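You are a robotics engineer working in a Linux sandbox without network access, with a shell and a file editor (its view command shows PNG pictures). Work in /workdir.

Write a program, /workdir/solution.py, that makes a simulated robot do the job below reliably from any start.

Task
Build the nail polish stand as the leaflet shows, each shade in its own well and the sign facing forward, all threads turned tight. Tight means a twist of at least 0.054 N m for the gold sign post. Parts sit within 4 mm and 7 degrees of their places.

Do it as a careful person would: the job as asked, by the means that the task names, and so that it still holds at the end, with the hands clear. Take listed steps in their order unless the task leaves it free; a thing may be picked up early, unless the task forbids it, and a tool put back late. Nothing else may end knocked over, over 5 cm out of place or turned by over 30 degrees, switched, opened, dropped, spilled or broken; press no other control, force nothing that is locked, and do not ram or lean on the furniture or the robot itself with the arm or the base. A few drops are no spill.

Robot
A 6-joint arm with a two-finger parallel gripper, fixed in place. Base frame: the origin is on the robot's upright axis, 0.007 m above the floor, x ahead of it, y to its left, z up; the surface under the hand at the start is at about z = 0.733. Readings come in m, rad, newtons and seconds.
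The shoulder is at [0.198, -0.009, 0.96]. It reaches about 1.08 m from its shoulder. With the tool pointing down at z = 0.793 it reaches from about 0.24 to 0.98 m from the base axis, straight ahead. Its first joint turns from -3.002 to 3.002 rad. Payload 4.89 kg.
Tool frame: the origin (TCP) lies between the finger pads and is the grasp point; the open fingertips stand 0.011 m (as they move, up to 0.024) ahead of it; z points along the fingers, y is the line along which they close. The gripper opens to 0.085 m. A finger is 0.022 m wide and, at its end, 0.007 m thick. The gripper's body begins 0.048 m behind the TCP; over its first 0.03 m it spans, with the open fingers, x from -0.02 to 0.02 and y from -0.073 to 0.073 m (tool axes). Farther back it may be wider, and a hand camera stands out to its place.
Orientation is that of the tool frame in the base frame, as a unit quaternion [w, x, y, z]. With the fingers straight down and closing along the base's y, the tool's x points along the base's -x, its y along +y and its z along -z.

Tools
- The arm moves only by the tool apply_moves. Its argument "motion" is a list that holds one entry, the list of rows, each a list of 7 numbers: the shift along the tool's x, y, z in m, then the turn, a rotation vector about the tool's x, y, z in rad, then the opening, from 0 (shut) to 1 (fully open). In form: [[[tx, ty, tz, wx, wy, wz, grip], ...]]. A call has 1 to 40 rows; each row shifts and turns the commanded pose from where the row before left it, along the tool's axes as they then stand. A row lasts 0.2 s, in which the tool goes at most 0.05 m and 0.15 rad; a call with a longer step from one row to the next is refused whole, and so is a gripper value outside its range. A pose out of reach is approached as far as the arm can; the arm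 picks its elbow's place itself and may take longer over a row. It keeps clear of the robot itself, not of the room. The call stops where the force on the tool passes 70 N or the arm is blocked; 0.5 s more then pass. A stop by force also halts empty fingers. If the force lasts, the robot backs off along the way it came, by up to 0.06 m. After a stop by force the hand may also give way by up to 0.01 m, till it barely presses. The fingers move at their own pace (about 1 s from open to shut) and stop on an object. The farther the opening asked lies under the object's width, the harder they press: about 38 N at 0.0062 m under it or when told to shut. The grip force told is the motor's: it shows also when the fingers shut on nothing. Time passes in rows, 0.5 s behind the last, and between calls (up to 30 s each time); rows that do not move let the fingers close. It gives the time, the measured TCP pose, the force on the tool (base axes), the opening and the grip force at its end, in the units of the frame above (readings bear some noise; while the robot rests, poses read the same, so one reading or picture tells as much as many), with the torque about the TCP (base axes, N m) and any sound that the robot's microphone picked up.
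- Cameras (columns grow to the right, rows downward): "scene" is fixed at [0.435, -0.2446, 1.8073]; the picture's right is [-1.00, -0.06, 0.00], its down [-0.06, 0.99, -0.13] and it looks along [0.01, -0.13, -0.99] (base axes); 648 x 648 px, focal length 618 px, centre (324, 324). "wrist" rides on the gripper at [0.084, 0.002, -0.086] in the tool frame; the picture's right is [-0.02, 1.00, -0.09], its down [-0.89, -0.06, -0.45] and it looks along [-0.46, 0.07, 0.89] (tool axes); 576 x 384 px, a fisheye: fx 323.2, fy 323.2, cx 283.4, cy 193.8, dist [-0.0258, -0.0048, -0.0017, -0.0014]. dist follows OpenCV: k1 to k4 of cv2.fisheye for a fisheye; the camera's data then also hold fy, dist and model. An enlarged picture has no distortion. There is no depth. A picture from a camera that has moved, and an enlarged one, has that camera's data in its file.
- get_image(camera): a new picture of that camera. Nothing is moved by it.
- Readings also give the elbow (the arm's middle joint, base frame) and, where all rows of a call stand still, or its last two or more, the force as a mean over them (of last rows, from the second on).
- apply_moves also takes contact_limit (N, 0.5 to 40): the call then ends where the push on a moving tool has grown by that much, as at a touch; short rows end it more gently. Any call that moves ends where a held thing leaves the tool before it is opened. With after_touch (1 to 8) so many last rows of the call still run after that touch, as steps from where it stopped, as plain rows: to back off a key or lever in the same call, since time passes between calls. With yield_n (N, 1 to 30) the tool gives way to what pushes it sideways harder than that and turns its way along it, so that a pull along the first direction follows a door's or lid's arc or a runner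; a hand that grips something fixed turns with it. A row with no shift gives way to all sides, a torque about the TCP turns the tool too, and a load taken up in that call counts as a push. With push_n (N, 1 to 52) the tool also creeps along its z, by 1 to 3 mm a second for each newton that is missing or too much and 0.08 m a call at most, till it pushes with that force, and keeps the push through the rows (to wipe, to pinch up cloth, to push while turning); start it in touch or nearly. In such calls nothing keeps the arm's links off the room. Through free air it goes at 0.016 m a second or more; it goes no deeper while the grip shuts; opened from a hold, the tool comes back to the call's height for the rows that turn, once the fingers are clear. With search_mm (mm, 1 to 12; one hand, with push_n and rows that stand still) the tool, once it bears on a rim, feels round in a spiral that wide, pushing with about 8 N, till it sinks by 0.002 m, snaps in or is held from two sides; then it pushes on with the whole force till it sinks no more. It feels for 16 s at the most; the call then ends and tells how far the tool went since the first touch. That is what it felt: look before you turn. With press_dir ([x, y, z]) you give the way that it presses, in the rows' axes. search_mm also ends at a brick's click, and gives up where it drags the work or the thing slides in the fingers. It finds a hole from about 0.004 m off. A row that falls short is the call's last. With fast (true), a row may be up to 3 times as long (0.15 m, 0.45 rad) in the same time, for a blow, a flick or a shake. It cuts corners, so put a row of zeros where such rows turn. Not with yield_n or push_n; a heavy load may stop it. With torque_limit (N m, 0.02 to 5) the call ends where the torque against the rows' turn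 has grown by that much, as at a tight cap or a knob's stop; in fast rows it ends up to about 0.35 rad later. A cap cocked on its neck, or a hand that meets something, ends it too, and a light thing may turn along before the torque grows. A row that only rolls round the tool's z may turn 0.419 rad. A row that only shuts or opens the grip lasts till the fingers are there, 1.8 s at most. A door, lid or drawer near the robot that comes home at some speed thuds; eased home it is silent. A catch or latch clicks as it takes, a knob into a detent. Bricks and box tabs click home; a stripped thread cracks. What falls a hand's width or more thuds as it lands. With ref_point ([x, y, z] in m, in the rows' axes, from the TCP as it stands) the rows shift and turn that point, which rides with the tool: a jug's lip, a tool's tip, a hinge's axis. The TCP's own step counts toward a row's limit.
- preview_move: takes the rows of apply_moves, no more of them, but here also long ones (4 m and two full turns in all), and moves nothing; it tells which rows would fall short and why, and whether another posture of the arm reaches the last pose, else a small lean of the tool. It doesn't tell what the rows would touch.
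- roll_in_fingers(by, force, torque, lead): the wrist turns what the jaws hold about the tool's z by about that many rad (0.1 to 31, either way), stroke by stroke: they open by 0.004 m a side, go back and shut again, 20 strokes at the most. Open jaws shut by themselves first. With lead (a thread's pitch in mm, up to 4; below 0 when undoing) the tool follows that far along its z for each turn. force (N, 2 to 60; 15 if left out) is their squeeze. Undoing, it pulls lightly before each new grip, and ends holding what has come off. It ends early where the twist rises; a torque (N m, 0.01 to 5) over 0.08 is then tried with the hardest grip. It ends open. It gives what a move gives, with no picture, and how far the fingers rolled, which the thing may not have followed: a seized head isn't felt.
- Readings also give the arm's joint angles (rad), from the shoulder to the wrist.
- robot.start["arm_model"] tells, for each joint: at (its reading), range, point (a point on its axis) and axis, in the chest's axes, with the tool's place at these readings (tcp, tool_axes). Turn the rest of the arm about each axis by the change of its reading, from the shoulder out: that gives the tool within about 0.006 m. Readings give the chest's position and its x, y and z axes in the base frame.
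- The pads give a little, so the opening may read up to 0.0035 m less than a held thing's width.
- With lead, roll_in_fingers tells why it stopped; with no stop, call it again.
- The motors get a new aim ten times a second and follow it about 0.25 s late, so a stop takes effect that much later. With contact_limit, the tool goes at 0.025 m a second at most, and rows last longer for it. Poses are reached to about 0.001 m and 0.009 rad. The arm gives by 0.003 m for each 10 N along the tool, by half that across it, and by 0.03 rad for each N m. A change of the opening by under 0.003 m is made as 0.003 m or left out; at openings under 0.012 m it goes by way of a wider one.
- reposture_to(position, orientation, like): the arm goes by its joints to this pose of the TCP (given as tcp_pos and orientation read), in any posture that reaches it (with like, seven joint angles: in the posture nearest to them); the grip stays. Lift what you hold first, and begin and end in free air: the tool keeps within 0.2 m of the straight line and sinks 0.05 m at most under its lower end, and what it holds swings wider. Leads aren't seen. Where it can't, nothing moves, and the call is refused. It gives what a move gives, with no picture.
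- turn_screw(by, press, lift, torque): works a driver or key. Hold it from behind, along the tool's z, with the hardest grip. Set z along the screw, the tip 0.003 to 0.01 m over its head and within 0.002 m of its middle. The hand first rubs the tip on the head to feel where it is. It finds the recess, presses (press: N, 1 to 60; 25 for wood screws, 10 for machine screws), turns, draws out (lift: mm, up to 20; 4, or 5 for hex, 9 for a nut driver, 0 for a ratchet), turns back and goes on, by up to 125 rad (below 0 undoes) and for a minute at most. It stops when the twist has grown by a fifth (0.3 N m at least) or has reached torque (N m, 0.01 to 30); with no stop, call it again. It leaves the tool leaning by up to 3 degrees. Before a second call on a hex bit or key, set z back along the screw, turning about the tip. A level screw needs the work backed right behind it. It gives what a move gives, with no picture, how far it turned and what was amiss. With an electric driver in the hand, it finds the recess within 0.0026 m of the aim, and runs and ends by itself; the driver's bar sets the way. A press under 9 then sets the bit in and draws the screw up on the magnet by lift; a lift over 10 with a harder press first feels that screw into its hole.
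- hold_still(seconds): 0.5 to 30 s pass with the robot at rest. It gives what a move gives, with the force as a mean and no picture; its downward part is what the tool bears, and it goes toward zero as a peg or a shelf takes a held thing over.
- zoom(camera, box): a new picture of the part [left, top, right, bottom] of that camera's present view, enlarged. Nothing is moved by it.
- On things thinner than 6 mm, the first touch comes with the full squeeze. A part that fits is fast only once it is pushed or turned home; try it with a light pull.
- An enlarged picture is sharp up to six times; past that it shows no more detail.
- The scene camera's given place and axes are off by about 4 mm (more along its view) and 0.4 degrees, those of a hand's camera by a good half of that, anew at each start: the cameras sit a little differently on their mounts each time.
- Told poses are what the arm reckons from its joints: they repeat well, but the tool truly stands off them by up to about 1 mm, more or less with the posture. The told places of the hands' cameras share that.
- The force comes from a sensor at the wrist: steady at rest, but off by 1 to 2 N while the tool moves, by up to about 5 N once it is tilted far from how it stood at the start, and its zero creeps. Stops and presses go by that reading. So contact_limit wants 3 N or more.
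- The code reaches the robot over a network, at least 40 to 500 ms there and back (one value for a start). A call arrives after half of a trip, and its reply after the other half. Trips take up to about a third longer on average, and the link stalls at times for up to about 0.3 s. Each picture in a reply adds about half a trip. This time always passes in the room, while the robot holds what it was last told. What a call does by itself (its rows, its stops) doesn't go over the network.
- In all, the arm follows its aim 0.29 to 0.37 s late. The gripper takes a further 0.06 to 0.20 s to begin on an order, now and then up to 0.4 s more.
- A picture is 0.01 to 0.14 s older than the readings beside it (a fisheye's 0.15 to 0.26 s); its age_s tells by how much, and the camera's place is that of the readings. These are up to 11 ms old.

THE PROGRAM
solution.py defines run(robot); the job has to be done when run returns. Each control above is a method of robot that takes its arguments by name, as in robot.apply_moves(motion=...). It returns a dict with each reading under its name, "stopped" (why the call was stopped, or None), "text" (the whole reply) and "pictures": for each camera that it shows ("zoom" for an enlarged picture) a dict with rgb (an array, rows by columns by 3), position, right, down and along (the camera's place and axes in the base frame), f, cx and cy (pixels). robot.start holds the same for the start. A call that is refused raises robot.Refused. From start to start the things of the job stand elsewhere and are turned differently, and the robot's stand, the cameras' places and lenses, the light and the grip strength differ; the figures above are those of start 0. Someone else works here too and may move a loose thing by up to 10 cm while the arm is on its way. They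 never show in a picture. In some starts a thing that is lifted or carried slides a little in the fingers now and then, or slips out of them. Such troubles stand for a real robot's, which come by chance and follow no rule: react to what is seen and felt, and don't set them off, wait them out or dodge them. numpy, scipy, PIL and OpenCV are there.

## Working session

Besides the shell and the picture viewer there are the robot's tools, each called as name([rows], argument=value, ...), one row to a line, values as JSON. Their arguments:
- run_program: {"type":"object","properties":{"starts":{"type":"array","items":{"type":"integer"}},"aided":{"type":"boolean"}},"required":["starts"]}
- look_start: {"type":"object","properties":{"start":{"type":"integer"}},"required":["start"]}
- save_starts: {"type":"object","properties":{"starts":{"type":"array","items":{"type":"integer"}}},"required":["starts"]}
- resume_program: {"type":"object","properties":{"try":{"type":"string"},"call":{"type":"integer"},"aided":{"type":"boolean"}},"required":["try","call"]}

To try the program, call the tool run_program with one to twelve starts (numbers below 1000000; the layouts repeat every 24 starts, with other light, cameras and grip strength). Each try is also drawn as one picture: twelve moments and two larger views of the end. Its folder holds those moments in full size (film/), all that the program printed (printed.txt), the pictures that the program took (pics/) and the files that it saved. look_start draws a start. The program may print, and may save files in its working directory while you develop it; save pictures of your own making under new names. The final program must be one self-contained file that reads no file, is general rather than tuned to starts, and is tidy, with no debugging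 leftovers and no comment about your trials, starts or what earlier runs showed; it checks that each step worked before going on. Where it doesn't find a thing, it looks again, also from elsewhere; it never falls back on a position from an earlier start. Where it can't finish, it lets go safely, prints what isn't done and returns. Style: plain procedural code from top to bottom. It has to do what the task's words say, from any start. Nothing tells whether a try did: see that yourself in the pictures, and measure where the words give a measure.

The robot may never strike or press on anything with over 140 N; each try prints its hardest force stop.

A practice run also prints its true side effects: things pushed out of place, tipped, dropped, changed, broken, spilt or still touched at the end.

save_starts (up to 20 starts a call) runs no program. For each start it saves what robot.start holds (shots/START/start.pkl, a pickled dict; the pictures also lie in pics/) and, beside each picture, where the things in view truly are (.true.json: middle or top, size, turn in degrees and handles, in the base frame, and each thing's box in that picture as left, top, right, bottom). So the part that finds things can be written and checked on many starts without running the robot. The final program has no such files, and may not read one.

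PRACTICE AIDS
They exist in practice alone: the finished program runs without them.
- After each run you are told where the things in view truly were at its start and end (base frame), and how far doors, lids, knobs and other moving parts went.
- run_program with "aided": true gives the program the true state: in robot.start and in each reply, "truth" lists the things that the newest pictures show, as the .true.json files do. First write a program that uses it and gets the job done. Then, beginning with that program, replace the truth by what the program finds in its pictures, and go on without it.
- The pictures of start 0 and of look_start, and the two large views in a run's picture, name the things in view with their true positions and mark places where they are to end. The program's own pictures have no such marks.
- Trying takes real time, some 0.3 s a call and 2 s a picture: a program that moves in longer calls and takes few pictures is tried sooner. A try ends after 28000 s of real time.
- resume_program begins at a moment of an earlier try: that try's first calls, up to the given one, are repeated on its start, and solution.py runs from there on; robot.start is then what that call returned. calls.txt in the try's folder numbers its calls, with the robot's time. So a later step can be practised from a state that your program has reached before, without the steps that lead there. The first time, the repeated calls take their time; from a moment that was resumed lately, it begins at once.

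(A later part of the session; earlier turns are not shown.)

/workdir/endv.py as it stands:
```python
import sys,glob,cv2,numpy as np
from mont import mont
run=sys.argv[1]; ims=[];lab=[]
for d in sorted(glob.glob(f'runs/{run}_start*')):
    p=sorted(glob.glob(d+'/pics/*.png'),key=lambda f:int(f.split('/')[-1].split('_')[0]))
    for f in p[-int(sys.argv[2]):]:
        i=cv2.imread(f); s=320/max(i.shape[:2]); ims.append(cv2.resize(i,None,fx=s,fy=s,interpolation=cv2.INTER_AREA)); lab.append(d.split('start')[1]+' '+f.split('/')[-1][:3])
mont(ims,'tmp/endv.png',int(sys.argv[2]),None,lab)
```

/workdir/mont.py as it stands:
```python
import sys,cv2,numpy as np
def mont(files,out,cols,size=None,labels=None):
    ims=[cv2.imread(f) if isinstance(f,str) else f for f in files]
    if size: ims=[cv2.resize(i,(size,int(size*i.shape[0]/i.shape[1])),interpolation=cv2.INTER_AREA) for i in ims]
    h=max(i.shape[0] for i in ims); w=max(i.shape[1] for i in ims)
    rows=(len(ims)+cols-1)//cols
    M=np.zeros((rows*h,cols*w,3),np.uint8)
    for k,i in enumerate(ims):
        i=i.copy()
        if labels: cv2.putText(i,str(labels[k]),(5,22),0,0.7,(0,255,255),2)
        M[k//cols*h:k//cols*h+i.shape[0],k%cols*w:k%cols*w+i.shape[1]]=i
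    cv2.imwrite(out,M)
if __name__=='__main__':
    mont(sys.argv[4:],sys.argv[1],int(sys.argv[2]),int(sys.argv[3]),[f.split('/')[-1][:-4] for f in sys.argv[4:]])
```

View /workdir/tmp/endv.png

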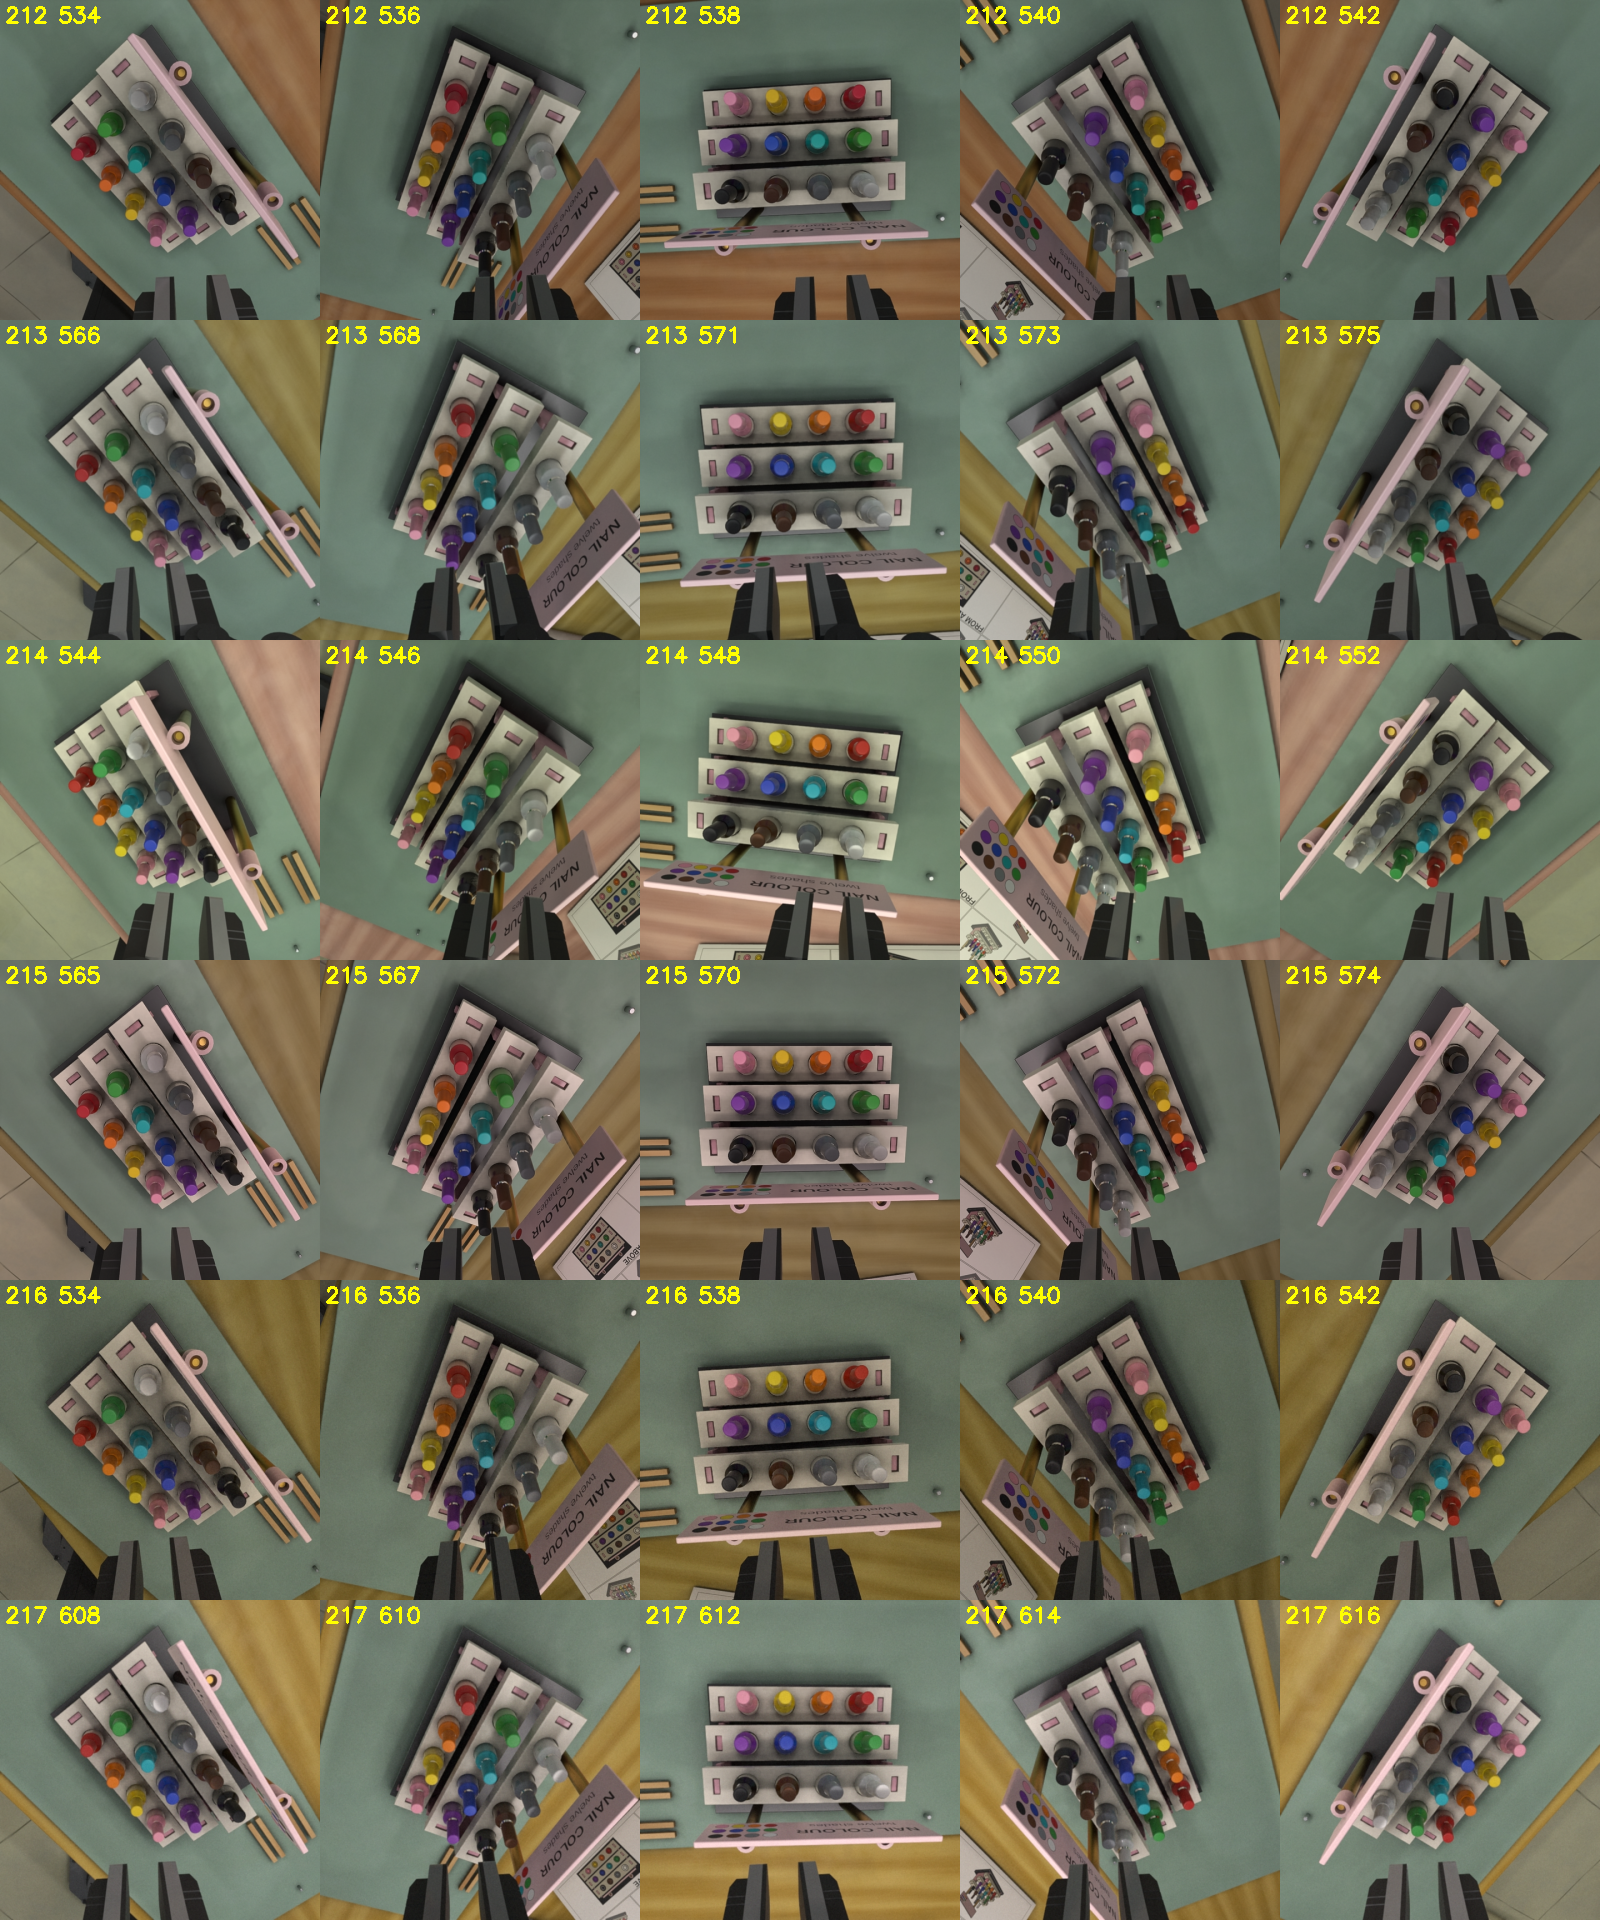

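run_program(starts=[218,219,220,221,222,223])

```text
start 218: the program ran to its end; ended at 1443 s after 588 calls; force stops 0; side effects: none; picture: runs/042_start218/film.png
truly, at the start (base frame, m): pink stepped side middle [0.244, -0.535, 0.794], turned -91.0 degrees; pink stepped side middle [0.243, -0.589, 0.794], turned -91.0 degrees; cream bottle rail middle [0.203, -0.348, 0.753], turned -9.0 degrees; cream bottle rail middle [0.208, -0.416, 0.753], turned -4.0 degrees; cream bottle rail middle [0.19, -0.677, 0.74], turned 4.0 degrees; red nail polish middle [0.605, -0.466, 0.779], turned 94.0 degrees; orange nail polish middle [0.491, -0.319, 0.779], turned -41.0 degrees; yellow nail polish middle [0.643, -0.312, 0.779], turned 11.0 degrees; pink nail polish middle [0.8, -0.401, 0.779], turned 130.0 degrees; green nail polish middle [0.77, -0.426, 0.779], turned 73.0 degrees; teal nail polish middle [0.819, -0.53, 0.779], turned 80.0 degrees; blue nail polish middle [0.426, -0.341, 0.779], turned 42.0 degrees; purple nail polish middle [0.803, -0.351, 0.779], turned -136.0 degrees; white nail polish middle [0.558, -0.365, 0.779], turned -25.0 degrees; grey nail polish middle [0.713, -0.471, 0.779], turned 119.0 degrees; brown nail polish middle [0.74, -0.323, 0.779], turned -142.0 degrees
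truly, at the end (base frame, m): pink stepped side middle [0.555, -0.484, 0.798], turned 179.0 degrees; pink stepped side middle [0.368, -0.481, 0.798], turned 179.0 degrees; cream bottle rail middle [0.462, -0.483, 0.81], turned -1.0 degrees; cream bottle rail middle [0.462, -0.438, 0.78], turned -1.0 degrees; cream bottle rail middle [0.461, -0.526, 0.841], turned -1.0 degrees; red nail polish middle [0.526, -0.44, 0.81], turned 141.0 degrees; orange nail polish middle [0.484, -0.439, 0.81], turned -48.0 degrees; yellow nail polish middle [0.442, -0.438, 0.81], turned 11.0 degrees; pink nail polish middle [0.4, -0.437, 0.81], turned 129.0 degrees; green nail polish middle [0.525, -0.483, 0.84], turned 91.0 degrees; teal nail polish middle [0.483, -0.483, 0.84], turned 32.0 degrees; blue nail polish middle [0.44, -0.482, 0.84], turned 44.0 degrees; purple nail polish middle [0.398, -0.482, 0.84], turned -135.0 degrees; white nail polish middle [0.524, -0.527, 0.871], turned -20.0 degrees; grey nail polish middle [0.481, -0.526, 0.871], turned 116.0 degrees; brown nail polish middle [0.439, -0.526, 0.871], turned -148.0 degrees
The stand is built.

start 219: the program ran to its end; ended at 1268 s after 505 calls; force stops 0; side effects: none; picture: runs/042_start219/film.png
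truly, at the start (base frame, m): pink stepped side middle [0.177, -0.513, 0.8], turned -92.0 degrees; pink stepped side middle [0.175, -0.569, 0.8], turned -92.0 degrees; cream bottle rail middle [0.139, -0.319, 0.757], turned -5.0 degrees; cream bottle rail middle [0.146, -0.376, 0.757], turned -4.0 degrees; cream bottle rail middle [0.136, -0.441, 0.757], turned -10.0 degrees; red nail polish middle [0.706, -0.508, 0.784], turned 74.0 degrees; orange nail polish middle [0.678, -0.369, 0.784], turned -57.0 degrees; yellow nail polish middle [0.366, -0.343, 0.784], turned -113.0 degrees; pink nail polish middle [0.44, -0.292, 0.784], turned -137.0 degrees; green nail polish middle [0.403, -0.313, 0.784], turned 137.0 degrees; teal nail polish middle [0.65, -0.302, 0.784], turned -129.0 degrees; blue nail polish middle [0.763, -0.405, 0.784], turned -110.0 degrees; purple nail polish middle [0.599, -0.435, 0.784], turned 64.0 degrees; white nail polish middle [0.769, -0.525, 0.784], turned -34.0 degrees; grey nail polish middle [0.465, -0.34, 0.784], turned -174.0 degrees; brown nail polish middle [0.737, -0.347, 0.784], turned 12.0 degrees
truly, at the end (base frame, m): pink stepped side middle [0.502, -0.467, 0.804], turned 178.0 degrees; pink stepped side middle [0.306, -0.46, 0.804], turned 178.0 degrees; cream bottle rail middle [0.404, -0.464, 0.817], turned -2.0 degrees; cream bottle rail middle [0.403, -0.509, 0.848], turned -2.0 degrees; cream bottle rail middle [0.406, -0.418, 0.785], turned -2.0 degrees; red nail polish middle [0.471, -0.421, 0.816], turned 73.0 degrees; orange nail polish middle [0.427, -0.419, 0.816], turned -67.0 degrees; yellow nail polish middle [0.383, -0.417, 0.816], turned -108.0 degrees; pink nail polish middle [0.34, -0.416, 0.816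], turned -141.0 degrees; green nail polish middle [0.469, -0.467, 0.848], turned 160.0 degrees; teal nail polish middle [0.425, -0.465, 0.848], turned -139.0 degrees; blue nail polish middle [0.382, -0.464, 0.848], turned -108.0 degrees; purple nail polish middle [0.338, -0.461, 0.848], turned 68.0 degrees; white nail polish middle [0.468, -0.512, 0.88], turned -37.0 degrees; grey nail polish middle [0.424, -0.511, 0.88], turned -168.0 degrees; brown nail polish middle [0.381, -0.508, 0.88], turned 14.0 degrees
The stand is built.

start 220: the program ran to its end; ended at 1308 s after 512 calls; force stops 0; side effects: none; picture: runs/042_start220/film.png
truly, at the start (base frame, m): pink stepped side middle [0.081, -0.527, 0.811], turned -97.0 degrees; pink stepped side middle [0.072, -0.56, 0.811], turned -106.0 degrees; cream bottle rail middle [0.057, -0.32, 0.769], turned -4.0 degrees; cream bottle rail middle [0.074, -0.388, 0.769], turned 2.0 degrees; cream bottle rail middle [0.05, -0.465, 0.769], turned -7.0 degrees; red nail polish middle [0.415, -0.372, 0.796], turned -91.0 degrees; orange nail polish middle [0.326, -0.327, 0.796], turned 89.0 degrees; yellow nail polish middle [0.674, -0.522, 0.796], turned -4.0 degrees; pink nail polish middle [0.689, -0.438, 0.796], turned 85.0 degrees; green nail polish middle [0.607, -0.507, 0.796], turned 45.0 degrees; teal nail polish middle [0.445, -0.349, 0.796], turned 105.0 degrees; blue nail polish middle [0.478, -0.527, 0.796], turned -115.0 degrees; purple nail polish middle [0.545, -0.38, 0.796], turned -109.0 degrees; white nail polish middle [0.453, -0.399, 0.796], turned 63.0 degrees; grey nail polish middle [0.232, -0.347, 0.796], turned 98.0 degrees; brown nail polish middle [0.579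, -0.35, 0.796], turned -40.0 degrees
truly, at the end (base frame, m): pink stepped side middle [0.216, -0.484, 0.816], turned 172.0 degrees; pink stepped side middle [0.41, -0.511, 0.816], turned 172.0 degrees; cream bottle rail middle [0.307, -0.543, 0.86], turned -8.0 degrees; cream bottle rail middle [0.314, -0.498, 0.829], turned -8.0 degrees; cream bottle rail middle [0.32, -0.452, 0.797], turned -8.0 degrees; red nail polish middle [0.385, -0.462, 0.828], turned -95.0 degrees; orange nail polish middle [0.342, -0.455, 0.828], turned 91.0 degrees; yellow nail polish middle [0.299, -0.449, 0.828], turned -3.0 degrees; pink nail polish middle [0.255, -0.443, 0.828], turned 81.0 degrees; green nail polish middle [0.379, -0.506, 0.86], turned 39.0 degrees; teal nail polish middle [0.336, -0.501, 0.86], turned 127.0 degrees; blue nail polish middle [0.292, -0.495, 0.86], turned -98.0 degrees; purple nail polish middle [0.249, -0.488, 0.86], turned -111.0 degrees; white nail polish middle [0.373, -0.553, 0.892], turned 33.0 degrees; grey nail polish middle [0.329, -0.546, 0.892], turned 100.0 degrees; brown nail polish middle [0.285, -0.539, 0.892], turned -47.0 degrees
The stand is built.

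start 221: the program ran to its end; ended at 1242 s after 495 calls; force stops 0; side effects: none; picture: runs/042_start221/film.png
truly, at the start (base frame, m): pink stepped side middle [0.256, -0.543, 0.796], turned -86.0 degrees; pink stepped side middle [0.26, -0.598, 0.796], turned -86.0 degrees; cream bottle rail middle [0.209, -0.328, 0.755], turned -8.0 degrees; cream bottle rail middle [0.2, -0.423, 0.755], turned 6.0 degrees; cream bottle rail middle [0.215, -0.482, 0.755], turned 5.0 degrees; red nail polish middle [0.701, -0.26, 0.769], turned 163.0 degrees; orange nail polish middle [0.694, -0.468, 0.781], turned 174.0 degrees; yellow nail polish middle [0.4, -0.301, 0.781], turned 174.0 degrees; pink nail polish middle [0.75, -0.46, 0.781], turned 17.0 degrees; green nail polish middle [0.406, -0.352, 0.781], turned 115.0 degrees; teal nail polish middle [0.789, -0.301, 0.781], turned -77.0 degrees; blue nail polish middle [0.805, -0.462, 0.781], turned -76.0 degrees; purple nail polish middle [0.748, -0.326, 0.781], turned 161.0 degrees; white nail polish middle [0.675, -0.432, 0.781], turned 95.0 degrees; grey nail polish middle [0.857, -0.443, 0.769], turned 87.0 degrees; brown nail polish middle [0.553, -0.322, 0.781], turned -140.0 degrees
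truly, at the end (base frame, m): pink stepped side middle [0.563, -0.463, 0.8], turned -176.0 degrees; pink stepped side middle [0.374, -0.476, 0.8], turned -176.0 degrees; cream bottle rail middle [0.466, -0.425, 0.782], turned 4.0 degrees; cream bottle rail middle [0.472, -0.514, 0.844], turned 4.0 degrees; cream bottle rail middle [0.469, -0.47, 0.813], turned 4.0 degrees; red nail polish middle [0.529, -0.421, 0.812], turned 165.0 degrees; orange nail polish middle [0.487, -0.424, 0.812], turned 177.0 degrees; yellow nail polish middle [0.446, -0.427, 0.812], turned 166.0 degrees; pink nail polish middle [0.402, -0.429, 0.812], turned 14.0 degrees; green nail polish middle [0.533, -0.465, 0.843], turned 110.0 degrees; teal nail polish middle [0.49, -0.468, 0.843], turned -74.0 degrees; blue nail polish middle [0.449, -0.471, 0.843], turned -72.0 degrees; purple nail polish middle [0.406, -0.473, 0.843], turned 152.0 degrees; white nail polish middle [0.535, -0.511, 0.874], turned 93.0 degrees; grey nail polish middle [0.493, -0.513, 0.874], turned 85.0 degrees; brown nail polish middle [0.451, -0.516, 0.874], turned -144.0 degrees
The stand is built.

start 222: the program ran to its end; ended at 1277 s after 521 calls; force stops 0; side effects: none; picture: runs/042_start222/film.png
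truly, at the start (base frame, m): pink stepped side middle [0.183, -0.548, 0.808], turned -89.0 degrees; pink stepped side middle [0.184, -0.603, 0.808], turned -89.0 degrees; cream bottle rail middle [0.161, -0.352, 0.766], turned 3.0 degrees; cream bottle rail middle [0.157, -0.418, 0.766], turned 1.0 degrees; cream bottle rail middle [0.146, -0.5, 0.766], turned 175.0 degrees; red nail polish middle [0.501, -0.334, 0.793], turned 144.0 degrees; orange nail polish middle [0.686, -0.583, 0.793], turned -167.0 degrees; yellow nail polish middle [0.578, -0.5, 0.793], turned -148.0 degrees; pink nail polish middle [0.565, -0.321, 0.793], turned -157.0 degrees; green nail polish middle [0.732, -0.431, 0.793], turned -145.0 degrees; teal nail polish middle [0.652, -0.544, 0.793], turned -42.0 degrees; blue nail polish middle [0.74, -0.345, 0.793], turned 9.0 degrees; purple nail polish middle [0.537, -0.361, 0.793], turned -28.0 degrees; white nail polish middle [0.373, -0.325, 0.793], turned -94.0 degrees; grey nail polish middle [0.371, -0.364, 0.793], turned 110.0 degrees; brown nail polish middle [0.46, -0.295, 0.78], turned -164.0 degrees
truly, at the end (base frame, m): pink stepped side middle [0.305, -0.488, 0.812], turned 180.0 degrees; pink stepped side middle [0.496, -0.489, 0.812], turned 180.0 degrees; cream bottle rail middle [0.4, -0.533, 0.856], turned 0.0 degrees; cream bottle rail middle [0.401, -0.488, 0.825], turned 0.0 degrees; cream bottle rail middle [0.401, -0.444, 0.794], turned 180.0 degrees; red nail polish middle [0.465, -0.444, 0.824], turned 138.0 degrees; orange nail polish middle [0.422, -0.444, 0.824], turned -175.0 degrees; yellow nail polish middle [0.38, -0.443, 0.824], turned -129.0 degrees; pink nail polish middle [0.337, -0.444, 0.824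], turned -153.0 degrees; green nail polish middle [0.464, -0.488, 0.855], turned -145.0 degrees; teal nail polish middle [0.422, -0.488, 0.855], turned -50.0 degrees; blue nail polish middle [0.379, -0.487, 0.855], turned 10.0 degrees; purple nail polish middle [0.336, -0.487, 0.855], turned -33.0 degrees; white nail polish middle [0.464, -0.533, 0.886], turned -97.0 degrees; grey nail polish middle [0.421, -0.532, 0.886], turned 106.0 degrees; brown nail polish middle [0.378, -0.533, 0.886], turned -162.0 degrees
The stand is built.

start 223: the program ran to its end; ended at 1477 s after 551 calls; force stops 0; side effects: none; picture: runs/042_start223/film.png
truly, at the start (base frame, m): pink stepped side middle [0.162, -0.65, 0.8], turned -95.0 degrees; pink stepped side middle [0.156, -0.681, 0.8], turned -84.0 degrees; cream bottle rail middle [0.136, -0.432, 0.758], turned 178.0 degrees; cream bottle rail middle [0.15, -0.519, 0.758], turned -7.0 degrees; cream bottle rail middle [0.121, -0.585, 0.758], turned 1.0 degrees; red nail polish middle [0.586, -0.573, 0.785], turned -16.0 degrees; orange nail polish middle [0.752, -0.505, 0.785], turned -88.0 degrees; yellow nail polish middle [0.745, -0.691, 0.785], turned -106.0 degrees; pink nail polish middle [0.391, -0.47, 0.785], turned 12.0 degrees; green nail polish middle [0.728, -0.476, 0.785], turned -113.0 degrees; teal nail polish middle [0.487, -0.45, 0.785], turned -86.0 degrees; blue nail polish middle [0.479, -0.493, 0.785], turned 101.0 degrees; purple nail polish middle [0.431, -0.449, 0.785], turned -164.0 degrees; white nail polish middle [0.546, -0.579, 0.785], turned 143.0 degrees; grey nail polish middle [0.667, -0.624, 0.785], turned 98.0 degrees; brown nail polish middle [0.618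, -0.466, 0.785], turned -27.0 degrees
truly, at the end (base frame, m): pink stepped side middle [0.293, -0.604, 0.805], turned 174.0 degrees; pink stepped side middle [0.485, -0.623, 0.805], turned 175.0 degrees; cream bottle rail middle [0.393, -0.568, 0.786], turned 174.0 degrees; cream bottle rail middle [0.385, -0.658, 0.849], turned -6.0 degrees; cream bottle rail middle [0.388, -0.613, 0.817], turned -6.0 degrees; red nail polish middle [0.458, -0.574, 0.817], turned -22.0 degrees; orange nail polish middle [0.415, -0.57, 0.817], turned -93.0 degrees; yellow nail polish middle [0.372, -0.565, 0.817], turned -147.0 degrees; pink nail polish middle [0.328, -0.562, 0.817], turned 13.0 degrees; green nail polish middle [0.452, -0.619, 0.848], turned -131.0 degrees; teal nail polish middle [0.409, -0.615, 0.848], turned -85.0 degrees; blue nail polish middle [0.367, -0.611, 0.848], turned 95.0 degrees; purple nail polish middle [0.323, -0.607, 0.848], turned -142.0 degrees; white nail polish middle [0.448, -0.665, 0.88], turned 174.0 degrees; grey nail polish middle [0.406, -0.66, 0.88], turned 95.0 degrees; brown nail polish middle [0.362, -0.656, 0.88], turned -24.0 degrees
The stand is built.
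```

```bash
cd /workdir
python3 endv.py 042 5; sed -n 1560,2036p solution.py
```

```text
        total = 9 + 200 * ahead + awkwardness(part, frame, take, 0)
        total += 10 * length(carry(frame, UP * height) - middle_of(part))
        if total < best["total"]:
            best = dict(total=total, move="roll", part=part, take=take, open=0,
                        stroke=way * frame[:3, 0] * (19 * MM - 2 * ahead))
    return best


def slides(part, way):
    """The poses to which a flat part can be slid in a direction without meeting anything or leaving the mat."""
    def brink(point):
        return beyond("mat", carry(inverse(BENCH["mat"]), point))

    points, middle, others = outline_of(part), middle_of(part), bodies(BENCH["parts"], part)
    points = points[points[:, 2] > points[:, 2].min() + 4 * MM]
    for distance in np.arange(0.01, 0.095, 0.01):
        if (room(points + way * distance, others, 2 * MM) < room(points, others, 2 * MM) - 1.5 * MM
                or brink(middle + way * distance) > max(-0.025, brink(middle) + 0.02)):
            return
        yield shifted(part["pose"], way * distance)


def plan_push(part):
    """How to push a flat part that the fingers cannot get round to a place where they can."""
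    best, frame, middle = dict(total=np.inf), part["pose"], middle_of(part)
    points = outline_of(part) - middle
    bottom, top = points[:, 2].min(), points[:, 2].max()
    for way in [unit(end * axis * [1, 1, 0]) for axis, end in product(frame[:3, :3].T, (-1, 1)) if abs(axis[2]) < 0.5]:
        goals = [(taking_cost(part, goal) + 5 * length(goal - frame), goal) for goal in slides(part, way)]
        cost, goal = min(goals + [(np.inf, frame)], key=lambda each: each[0])
        poses = product(np.arange(4) * np.pi / 2, (0, -0.3, 0.3), (bottom + 3 * MM, top - 4.5 * MM))
        for yaw, pitch, height in poses if cost < np.inf else []:
            axes = hand_axes(heading(way) + yaw, pitch)
            hand = hand_points(0) @ axes.T
            drop = height - hand[:, 2].min()
            behind = (points @ way).min() - 4 * MM - (hand[hand[:, 2] + drop < top + MM] @ way).max()
            take = inverse(pose(middle + way * behind + UP * drop, axes)) @ frame
            total = 9 + cost + abs(pitch) + 20 * (height - bottom)
            total += awkwardness(part, frame, take, 0) + awkwardness(part, goal, take, 0)
            if total < best["total"]:
                best = dict(total=total, move="push", part=part, take=take, open=0,
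                            stroke=(goal - frame)[:3, 3] + way * 4 * MM)
    return best


def next_move(part, seat, doubt):
    """How to take a part toward its seat; one that lies badly is first laid down elsewhere, or worked free."""
    plan, lying, rest = plan_upright(part, seat, doubt), part["pose"], nearest_rest(part)
    if plan["total"] < np.inf:
        return plan
    toward = heading(ARM["root"] - BENCH["mat"][:3, 3]) - heading(rest[:, 2])
    for aside in sorted(np.arange(-6, 8) * 0.45, key=abs) if taking_cost(part, lying) < np.inf else []:
        for place in free_places(part, rest, [toward + aside]):
            shift = plan_move(part, [place], 1.05, doubt)
            if shift["total"] < np.inf:
                part["pose"] = place
                onward = plan_upright(part, seat, 0)
                part["pose"] = lying
                if onward["total"] < np.inf:
                    return dict(shift, total=shift["total"] + 6, move="relocate")
    if np.ptp(outline_of(part)[:, 2]) > 0.042:
        return plan
    return plan_roll(part) if part["kind"] in ROUND else plan_push(part)


def plan_early(part, stand, doubt):
    """How to bring a part nearer now, if these parts of the stand would be in the arm's way later."""
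    now, bench, places = taking_cost(part, part["pose"]), BENCH["parts"], []
    BENCH["parts"] = bench + stand
    if taking_cost(part, part["pose"]) > max(0.8, now + 0.1):
        places = [place for place in free_places(part, nearest_rest(part), np.arange(24) * np.pi / 12)
                  if taking_cost(part, place) < 0.6]
    BENCH["parts"] = bench
    return plan_move(part, places, 1.05, doubt)


# -------------------------------------------------------------- handling parts

def strayed(part, frame):
    """The farthest that any point of a part lies from where this pose would put it."""
    points = BENCH["edges"][part["kind"]][:, 0] * (UP if part["kind"] in ROUND else 1)
    return np.linalg.norm(carry(part["pose"], points) - carry(frame, points), axis=1).max()


def confirm(part, views, freedom, slack, leans=(0,)):
    """Refit a part if the views show it about where it should be; returns whether they do."""
    seen = best_fit(part, [part["pose"] @ pose(axes=turn([lean, 0, 0])) for lean in leans], views, freedom,
                    (0.006, 0.003, 0.002), bodies(BENCH["parts"], part), pose(middle_of(part)))
    there = seen["match"] > 0.5 and strayed(seen, part["pose"]) < slack
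    if there:
        part.update(seen)
    return there


def still_there(part):
    return confirm(part, [shoot(outline_of(part), 0.012)], [0.01, 0.01, 0, 0, 0, 0.05], 4 * MM)


def measure_hold():
    """Fit the held part's pose in the fingers; returns whether it is still held.

    A slide has to show clearly to be believed, and so has a mere turn of a thin part, seen edge on."""
    part = ARM["held"]
    if not part:
        return False
    view, others = shoot(outline_of(part), 0.012), bodies(BENCH["parts"], part)
    tool, best = view["tool"], -np.inf
    guesses = [([x, 0, z], 0) for x in (0, -0.004, 0.004) for z in (0, 0.003, 0.006, 0.01)]
    guesses += [([0, 0, z], way * tip)
                for z, way, tip in product((0, 0.004, 0.008, 0.012), (-1, 1), (0.02, 0.07, 0.13, 0.25))]
    for slide, tip in guesses:
        seen = dict(part, pose=tool @ pose(slide, turn([0, tip, 0])) @ ARM["hold"])
        seen["match"] = fit(seen, [view], [0.003, 0.001, 0.003, 0.01, 0.05 if tip else 0.0005, 0.01],
                            (0.004, 0.002, 0.001), others, tool)
        slid = length((seen["pose"] @ inverse(ARM["hold"]) - tool)[:3, 3]) > 2.5 * MM
        doubt = 0 if not tip else 0.02 if slid or ARM["span"] > 0.008 else 0.05
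        score = seen["match"] - doubt - min(0.04, 15 * strayed(seen, tool @ ARM["hold"]))
        if score > best:
            best = score
            part.update(seen)
    ARM["hold"] = inverse(tool) @ part["pose"]
    return True


def approach(part, plan):
    """The last poses on the way to a grasp: from above, or along the fingers to get under an overhang."""
    tool = part["pose"] @ inverse(plan["take"])
    entry = shifted(tool, 0.025 * (-tool[:3, 2] if plan.get("under") else way_in(tool)))
    return above(entry, plan["open"]), entry, tool


def reach_for(part, plan):
    """Bring the open fingers round a part, looking on the way; returns whether it is between them."""
    ARM["grip"] = plan["open"] / JAW
    if not (fly(approach(part, plan)[0]) and still_there(part)):
        return False
    over, entry, tool = approach(part, plan)
    reply = send(line(ARM["aim"], over) + line(over, entry) + line(entry, tool), contact_limit=5)
    blocked = reply["stopped"] and ARM["tool"][2, 3] > tool[2, 3] + 3 * MM
    return not blocked and still_there(part)


def pick(part, plan):
    """Take a part by the planned grasp; returns whether it is in the hand."""
    if not reach_for(part, plan):
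        return False
    ARM.update(span=plan["width"], origin=part["pose"])
    set_jaws(0)
    if gripping():
        ARM.update(held=part, hold=inverse(ARM["tool"]) @ part["pose"] @ inverse(plan["take"]) @ plan["hold"])
        lifted = shifted(ARM["aim"], UP * 0.015)
        send(line(ARM["aim"], lifted, 0.005) + line(lifted, shifted(lifted, UP * 0.015), 0.01))
    return measure_hold()


def rise():
    """Draw the fingers off a part and go up over everything."""
    lifted = shifted(ARM["aim"], way_in(ARM["aim"]) * 0.03)
    send(line(ARM["aim"], lifted, 0.008) + line(lifted, above(lifted)))


def let_go():
    """Open the jaws a little and rise clear."""
    ARM["held"] = None
    set_jaws(max(ARM["span"] + 0.007, ARM["width"] + 0.006 * (ARM["grip"] == 0)))
    rise()


def line_up(part, frame, feet):
    """Bring the held part to a pose, correcting until its feet (points of it) stand true."""
    glide(frame @ inverse(ARM["hold"]), 0.008)
    for attempt in range(4):
        misses = (carry(frame, feet) - carry(part["pose"], feet)) * [1, 1, 0]
        if not ARM["held"] or np.linalg.norm(misses, axis=1).max() < (0.55 + 0.1 * attempt) * MM:
            break
        spin = turn_vector(frame[:3, :3] @ part["pose"][:3, :3].T) * UP * (len(feet) > 1)
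        send([pose(ARM["aim"][:3, 3] + 0.6 * misses.mean(axis=0), turn(0.6 * spin) @ ARM["aim"][:3, :3])])


def press_down(part, seat):
    """Lower the held part straight down until it bears."""
    glide(shifted(ARM["aim"], UP * (seat[2, 3] - 2.5 * MM - part["pose"][2, 3])), 0.002, 2, contact_limit=5)


def feel_in():
    """Let the held part feel its way from the rim that it bears on into the hole."""
    send([], 2, push_n=8, search_mm=4, press_dir=(-ARM["tool"][2, :3]).tolist())
    send([])


def set_down(part, place):
    """Put the held part on the bench; returns whether it got there."""
    if not (fly(shifted(place, UP * 0.03) @ inverse(ARM["hold"])) and measure_hold()):
        return False
    glide(shifted(place, UP * 0.008) @ inverse(ARM["hold"]), 0.008)
    if ARM["held"]:
        press_down(part, place)
    if not ARM["held"]:
        return False
    part["pose"] = place
    return True


def put_back():
    """Set the held part down where it came from, or else upright in a free place."""
    part = ARM["held"]
    for place in [ARM["origin"]] + free_places(part, np.eye(3), np.arange(6) * np.pi / 3):
        if ARM["held"] and awkwardness(part, place, ARM["hold"], ARM["span"] + 0.007) < np.inf:
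            if set_down(part, place):
                break


def relocate(part, plan):
    """Set a part down in another place on the bench, and see where it has come to rest."""
    done = pick(part, plan) and set_down(part, plan["seat"])
    if ARM["held"] and not done:
        put_back()
    let_go()
    if not (done and still_there(part)):
        find_again(part)


def work_free(part, plan):
    """Push or roll a part a little way with the tips of the shut fingers, and see where it has come to rest."""
    if reach_for(part, plan):
        if plan["move"] == "push":
            glide(shifted(ARM["aim"], plan["stroke"]), 0.004, contact_limit=8)
            part["pose"] = ARM["tool"] @ plan["take"]
        else:
            glide(shifted(ARM["aim"], -UP * 0.007), 0.001, contact_limit=3)
            send([ARM["aim"]] * 4 + line(ARM["aim"], shifted(ARM["aim"], plan["stroke"]), 0.002), push_n=4)
        glide(shifted(ARM["aim"], 4 * MM * (UP if plan["move"] == "roll" else -unit(plan["stroke"]))))
    rise()
    find_again(part)


def twist(angle, torque):
    """Grip the post anew and turn it slowly; returns whether it resisted with this torque.

    The plate lies loose, so it is pressed onto the mat to keep it from turning along."""
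    if posture(ARM["tool"])["roll"] > 2.3:
        glide(ARM["aim"] @ level_pose([0, 0, 0], -1.5))
    set_jaws(0)
    if not gripping():
        return False
    send([], 6, push_n=8)
    reply = send([ARM["aim"] @ level_pose([0, 0, 0], angle * row / 36) for row in range(1, 37)], 0,
                 torque_limit=torque, push_n=8)
    set_jaws(ARM["span"] + 0.008)
    return "torque" in (reply["stopped"] or "")


def screw_tight():
    """Run the post between the fingers down its stud and twist it home; returns whether it is tight."""
    ARM["held"] = None
    for _ in range(6):
        reply = note(ARM["robot"].roll_in_fingers(by=25, force=4, torque=0.025, lead=0.8))
        ARM.update(aim=ARM["tool"], trust=1, grip=ARM["width"] / JAW)
        if reply["stopped"] and any(twist(0.54, 1.6 * TIGHT) and twist(0.29, 2.3 * TIGHT) for _ in range(2)):
            return True
    return False


# -------------------------------------------------------------------- building

def list_steps(order):
    """The leaflet's steps: which part goes where on the plate, its feet, and how deep they go in."""
    steps, centre, ends = [], np.zeros((1, 3)), np.array([[-1], [1]])
    hands, rows = ((-1, "left"), (1, "right")), ("front", "middle", "back")
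    treads = size("first_h") - size("slot_h") + size("step_h") * np.arange(3)

    def add(label, name, place, feet, depth):
        steps.append(dict(label=label, name=name, place=pose(place), feet=feet, depth=depth))

    for end, hand in hands:
        add(f"{hand} post", "post", [end * size("stud_x"), size("stud_y"), 0], centre, size("stud_h"))
    for end, hand in hands:
        add(f"{hand} side", "side", [end * size("slot_x"), size("slot_y"), -size("slot_h")],
            ends * [0, size("tongue_l"), 0], size("slot_h"))
    for row in range(3):
        add(f"{rows[row]} rail", "rail", [0, well_place(row, 0)[1], treads[row]],
            ends * [size("slot_x"), 0, 0], size("tab_h"))
    for row in (2, 1, 0):
        for column in range(4):
            name = order[4 * row + column] + " bottle"
            add(name, name, [*well_place(row, column), treads[row] + size("rail_h") - size("well_h")],
                centre, size("well_h"))
    add("sign", "sign", [0, size("stud_y"), size("post_h")], ends * [size("stud_x"), 0, 0],
        size("pin_h") - size("post_h"))
    return steps


def seat_of(step, rise=0.0):
    return shifted(BENCH["plate"]["pose"] @ step["place"], UP * rise)


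def sight_seat(step):
    """Refit the stand in a picture of a step's place; returns whether it is there."""
    return fit_stand([shoot(carry(seat_of(step, step["depth"]), step["feet"]), 0.06)])


def gaps_under(part, step):
    """How far each foot of a part stands above its seat."""
    return carry(part["pose"], step["feet"])[:, 2] - seat_of(step)[2, 3]


def insert(part, step):
    """Carry the held part to its place on the stand; returns whether it is far enough in to be let go."""
    depth = step["depth"]
    if not (fly(seat_of(step, depth + 0.045) @ inverse(ARM["hold"])) and measure_hold()):
        return False
    if not sight_seat(step):
        find_stand()
        if not (ARM["held"] and fly(seat_of(step, depth + 0.045) @ inverse(ARM["hold"])) and measure_hold()):
            return False
    glide(seat_of(step, depth + 0.012) @ inverse(ARM["hold"]))
    for attempt in range(6):
        if not measure_hold():
            return False
        sight_seat(step)
        aside = 0.7 * MM * np.sqrt(max(0, attempt - 1)) * turn(UP * 2.4 * attempt)[0]
        line_up(part, shifted(seat_of(step, depth + 2.5 * MM), aside), step["feet"])
        if ARM["held"]:
            press_down(part, seat_of(step))
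        if ARM["held"] and gaps_under(part, step).min() > 0.6 * depth and part["kind"] not in ("rail", "sign"):
            feel_in()
        if not measure_hold():
            return False
        gaps = gaps_under(part, step)
        if gaps.max() < 0.6 * depth:
            return True
        # A part that holds fast under a light pull is in, but cocked, and settles once it is free.
        if glide(shifted(ARM["aim"], UP * (depth + 6 * MM - gaps.min())), 0.004, contact_limit=6)["stopped"]:
            return bool(ARM["held"])
    return False


def fasten(post, seat):
    """Screw a post that is set on its stud tight, taking it anew if it is not held along its axis."""
    if ARM["hold"][2, 2] > -np.cos(0.02) or length(carry(inverse(post["pose"]), ARM["tool"][:3, 3])[:2]) > 1.5 * MM:
        post["pose"] = shifted(seat, UP * (post["pose"][2, 3] - seat[2, 3]))
        let_go()
        plan = plan_move(post, [post["pose"]], 0.05, 0)
        if plan["total"] == np.inf or not reach_for(post, plan):
            return False
    return screw_tight()


def in_place(part, step):
    """Whether a part's pose is that of a step's seat, upright or leaning in its play."""
    feet = carry(part["pose"], step["feet"])
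    return part["pose"][2, 2] > np.cos(0.1) and any(
        np.linalg.norm(feet - carry(seat, step["feet"]), axis=1).max() < 2.8 * MM
        for seat in alike(part["kind"], seat_of(step)))


def shown_seated(part, step, views):
    """Whether these views show a part in its place."""
    part["pose"] = seat_of(step)
    there = confirm(part, views, [0.002] * 3 + [0.03] * 3, 6 * MM, (0, 0.055)) and in_place(part, step)
    part["pose"] = seat_of(step)
    return there


def seated(part, step):
    """Whether a part that was just let go is in its place; in doubt it gets a closer look."""
    for closer in (False, True):
        part["pose"] = seat_of(step)
        views = close_views(part) if closer else [shoot(outline_of(part), 0.04)]
        fit_stand(views)
        if shown_seated(part, step, views) and (closer or part["match"] > 0.72):
            return True
    return False


def fit_in(part, plan, step):
    """Take a part to its place on the stand; returns whether it is seen to sit there."""
    step["place"] = inverse(BENCH["plate"]["pose"]) @ plan["seat"]
    done = pick(part, plan) and insert(part, step) and (part["kind"] != "post" or fasten(part, seat_of(step)))
    if ARM["held"] and not done:
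        put_back()
    let_go()
    return done and seated(part, step)


def parts_for(step):
    return [part for part in parts_being("loose") if part["name"] == step["name"]]


def build_in(step):
    """Do one step of the leaflet, starting over where a part was moved or has slipped; returns the part."""
    for attempt in range(14):
        in_the_way = [part for part in parts_for(step)
                      if beyond("plate", carry(inverse(BENCH["plate"]["pose"]), outline_of(part))).min() < 0]
        for part in in_the_way:
            if part["kind"] != "post" and in_place(part, step):
                return part
        plan = min((next_move(part, seat_of(step), attempt) for part in in_the_way or parts_for(step)),
                   key=lambda each: each["total"])
        if plan["total"] == np.inf:
            raise RuntimeError(f"the {step['name']} lies where the hand cannot take it")
        part = plan["part"]
        if plan["move"] in ("push", "roll"):
            work_free(part, plan)
        elif plan["move"] == "relocate":
            relocate(part, plan)
        elif fit_in(part, plan, step):
            return part
        else:
            find_again(part)
    raise RuntimeError(f"the {step['name']} would not go into its place")


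def fetch_early(steps):
    """Bring nearer the far parts that the arm could not reach past the stand when their turn comes."""
    stand = []
    for step in steps:
        for attempt in range(3):
            plan = min((plan_early(part, stand, attempt) for part in parts_for(step)),
                       key=lambda each: each["total"])
            if plan["total"] == np.inf:
                break
            relocate(plan["part"], plan)
        stand.append(dict(parts_for(step)[0], state="built", pose=seat_of(step)))


def inspect(steps):
    """Look the stand over from all sides, and reopen the steps whose parts have left their places."""
    views = find_stand()
    lost = [step for step in steps if step["name"] != "post"
            and not (shown_seated(step["part"], step, views) or seated(step["part"], step))]
    for part in [step.pop("part") for step in lost]:
        find_again(part)


def open_steps(steps):
    return [step for step in steps if "part" not in step]


def build(steps):
    """Do the steps in their order and check that all of them still hold."""
    for _ in range(2):
        for step in open_steps(steps):
            step["part"] = build_in(step)
            step["part"].update(state="built", pose=seat_of(step))
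        inspect(steps)
        if not open_steps(steps):
            return
    raise RuntimeError("some parts do not stay in their places")


def withdraw():
    """Put back whatever is still held and lift the hand clear."""
    if ARM["held"]:
        put_back()
        let_go()
    glide(drawn_in(shifted(ARM["aim"], UP * max(0.0, SURFACE + 0.38 - ARM["aim"][2, 3]))))


def run(robot):
    wake(robot)
    BENCH.update(colours={})
    steps = [dict(label="the whole stand")]
    try:
        views = find_plate()
        order = read_leaflet()
        views += overviews(stations_all_over(0.0))
        calibrate(views)
        take_stock(views, TABLE)
        steps = list_steps(order)
        fetch_early(steps)
        build(steps)
        print("The stand is built.")
    except Exception as trouble:
        undone = [step["label"] for step in open_steps(steps)] + ["the closing check"]
        print(f"Stopped: {trouble}. Not done: {', '.join(undone)}.")
    withdraw()
```

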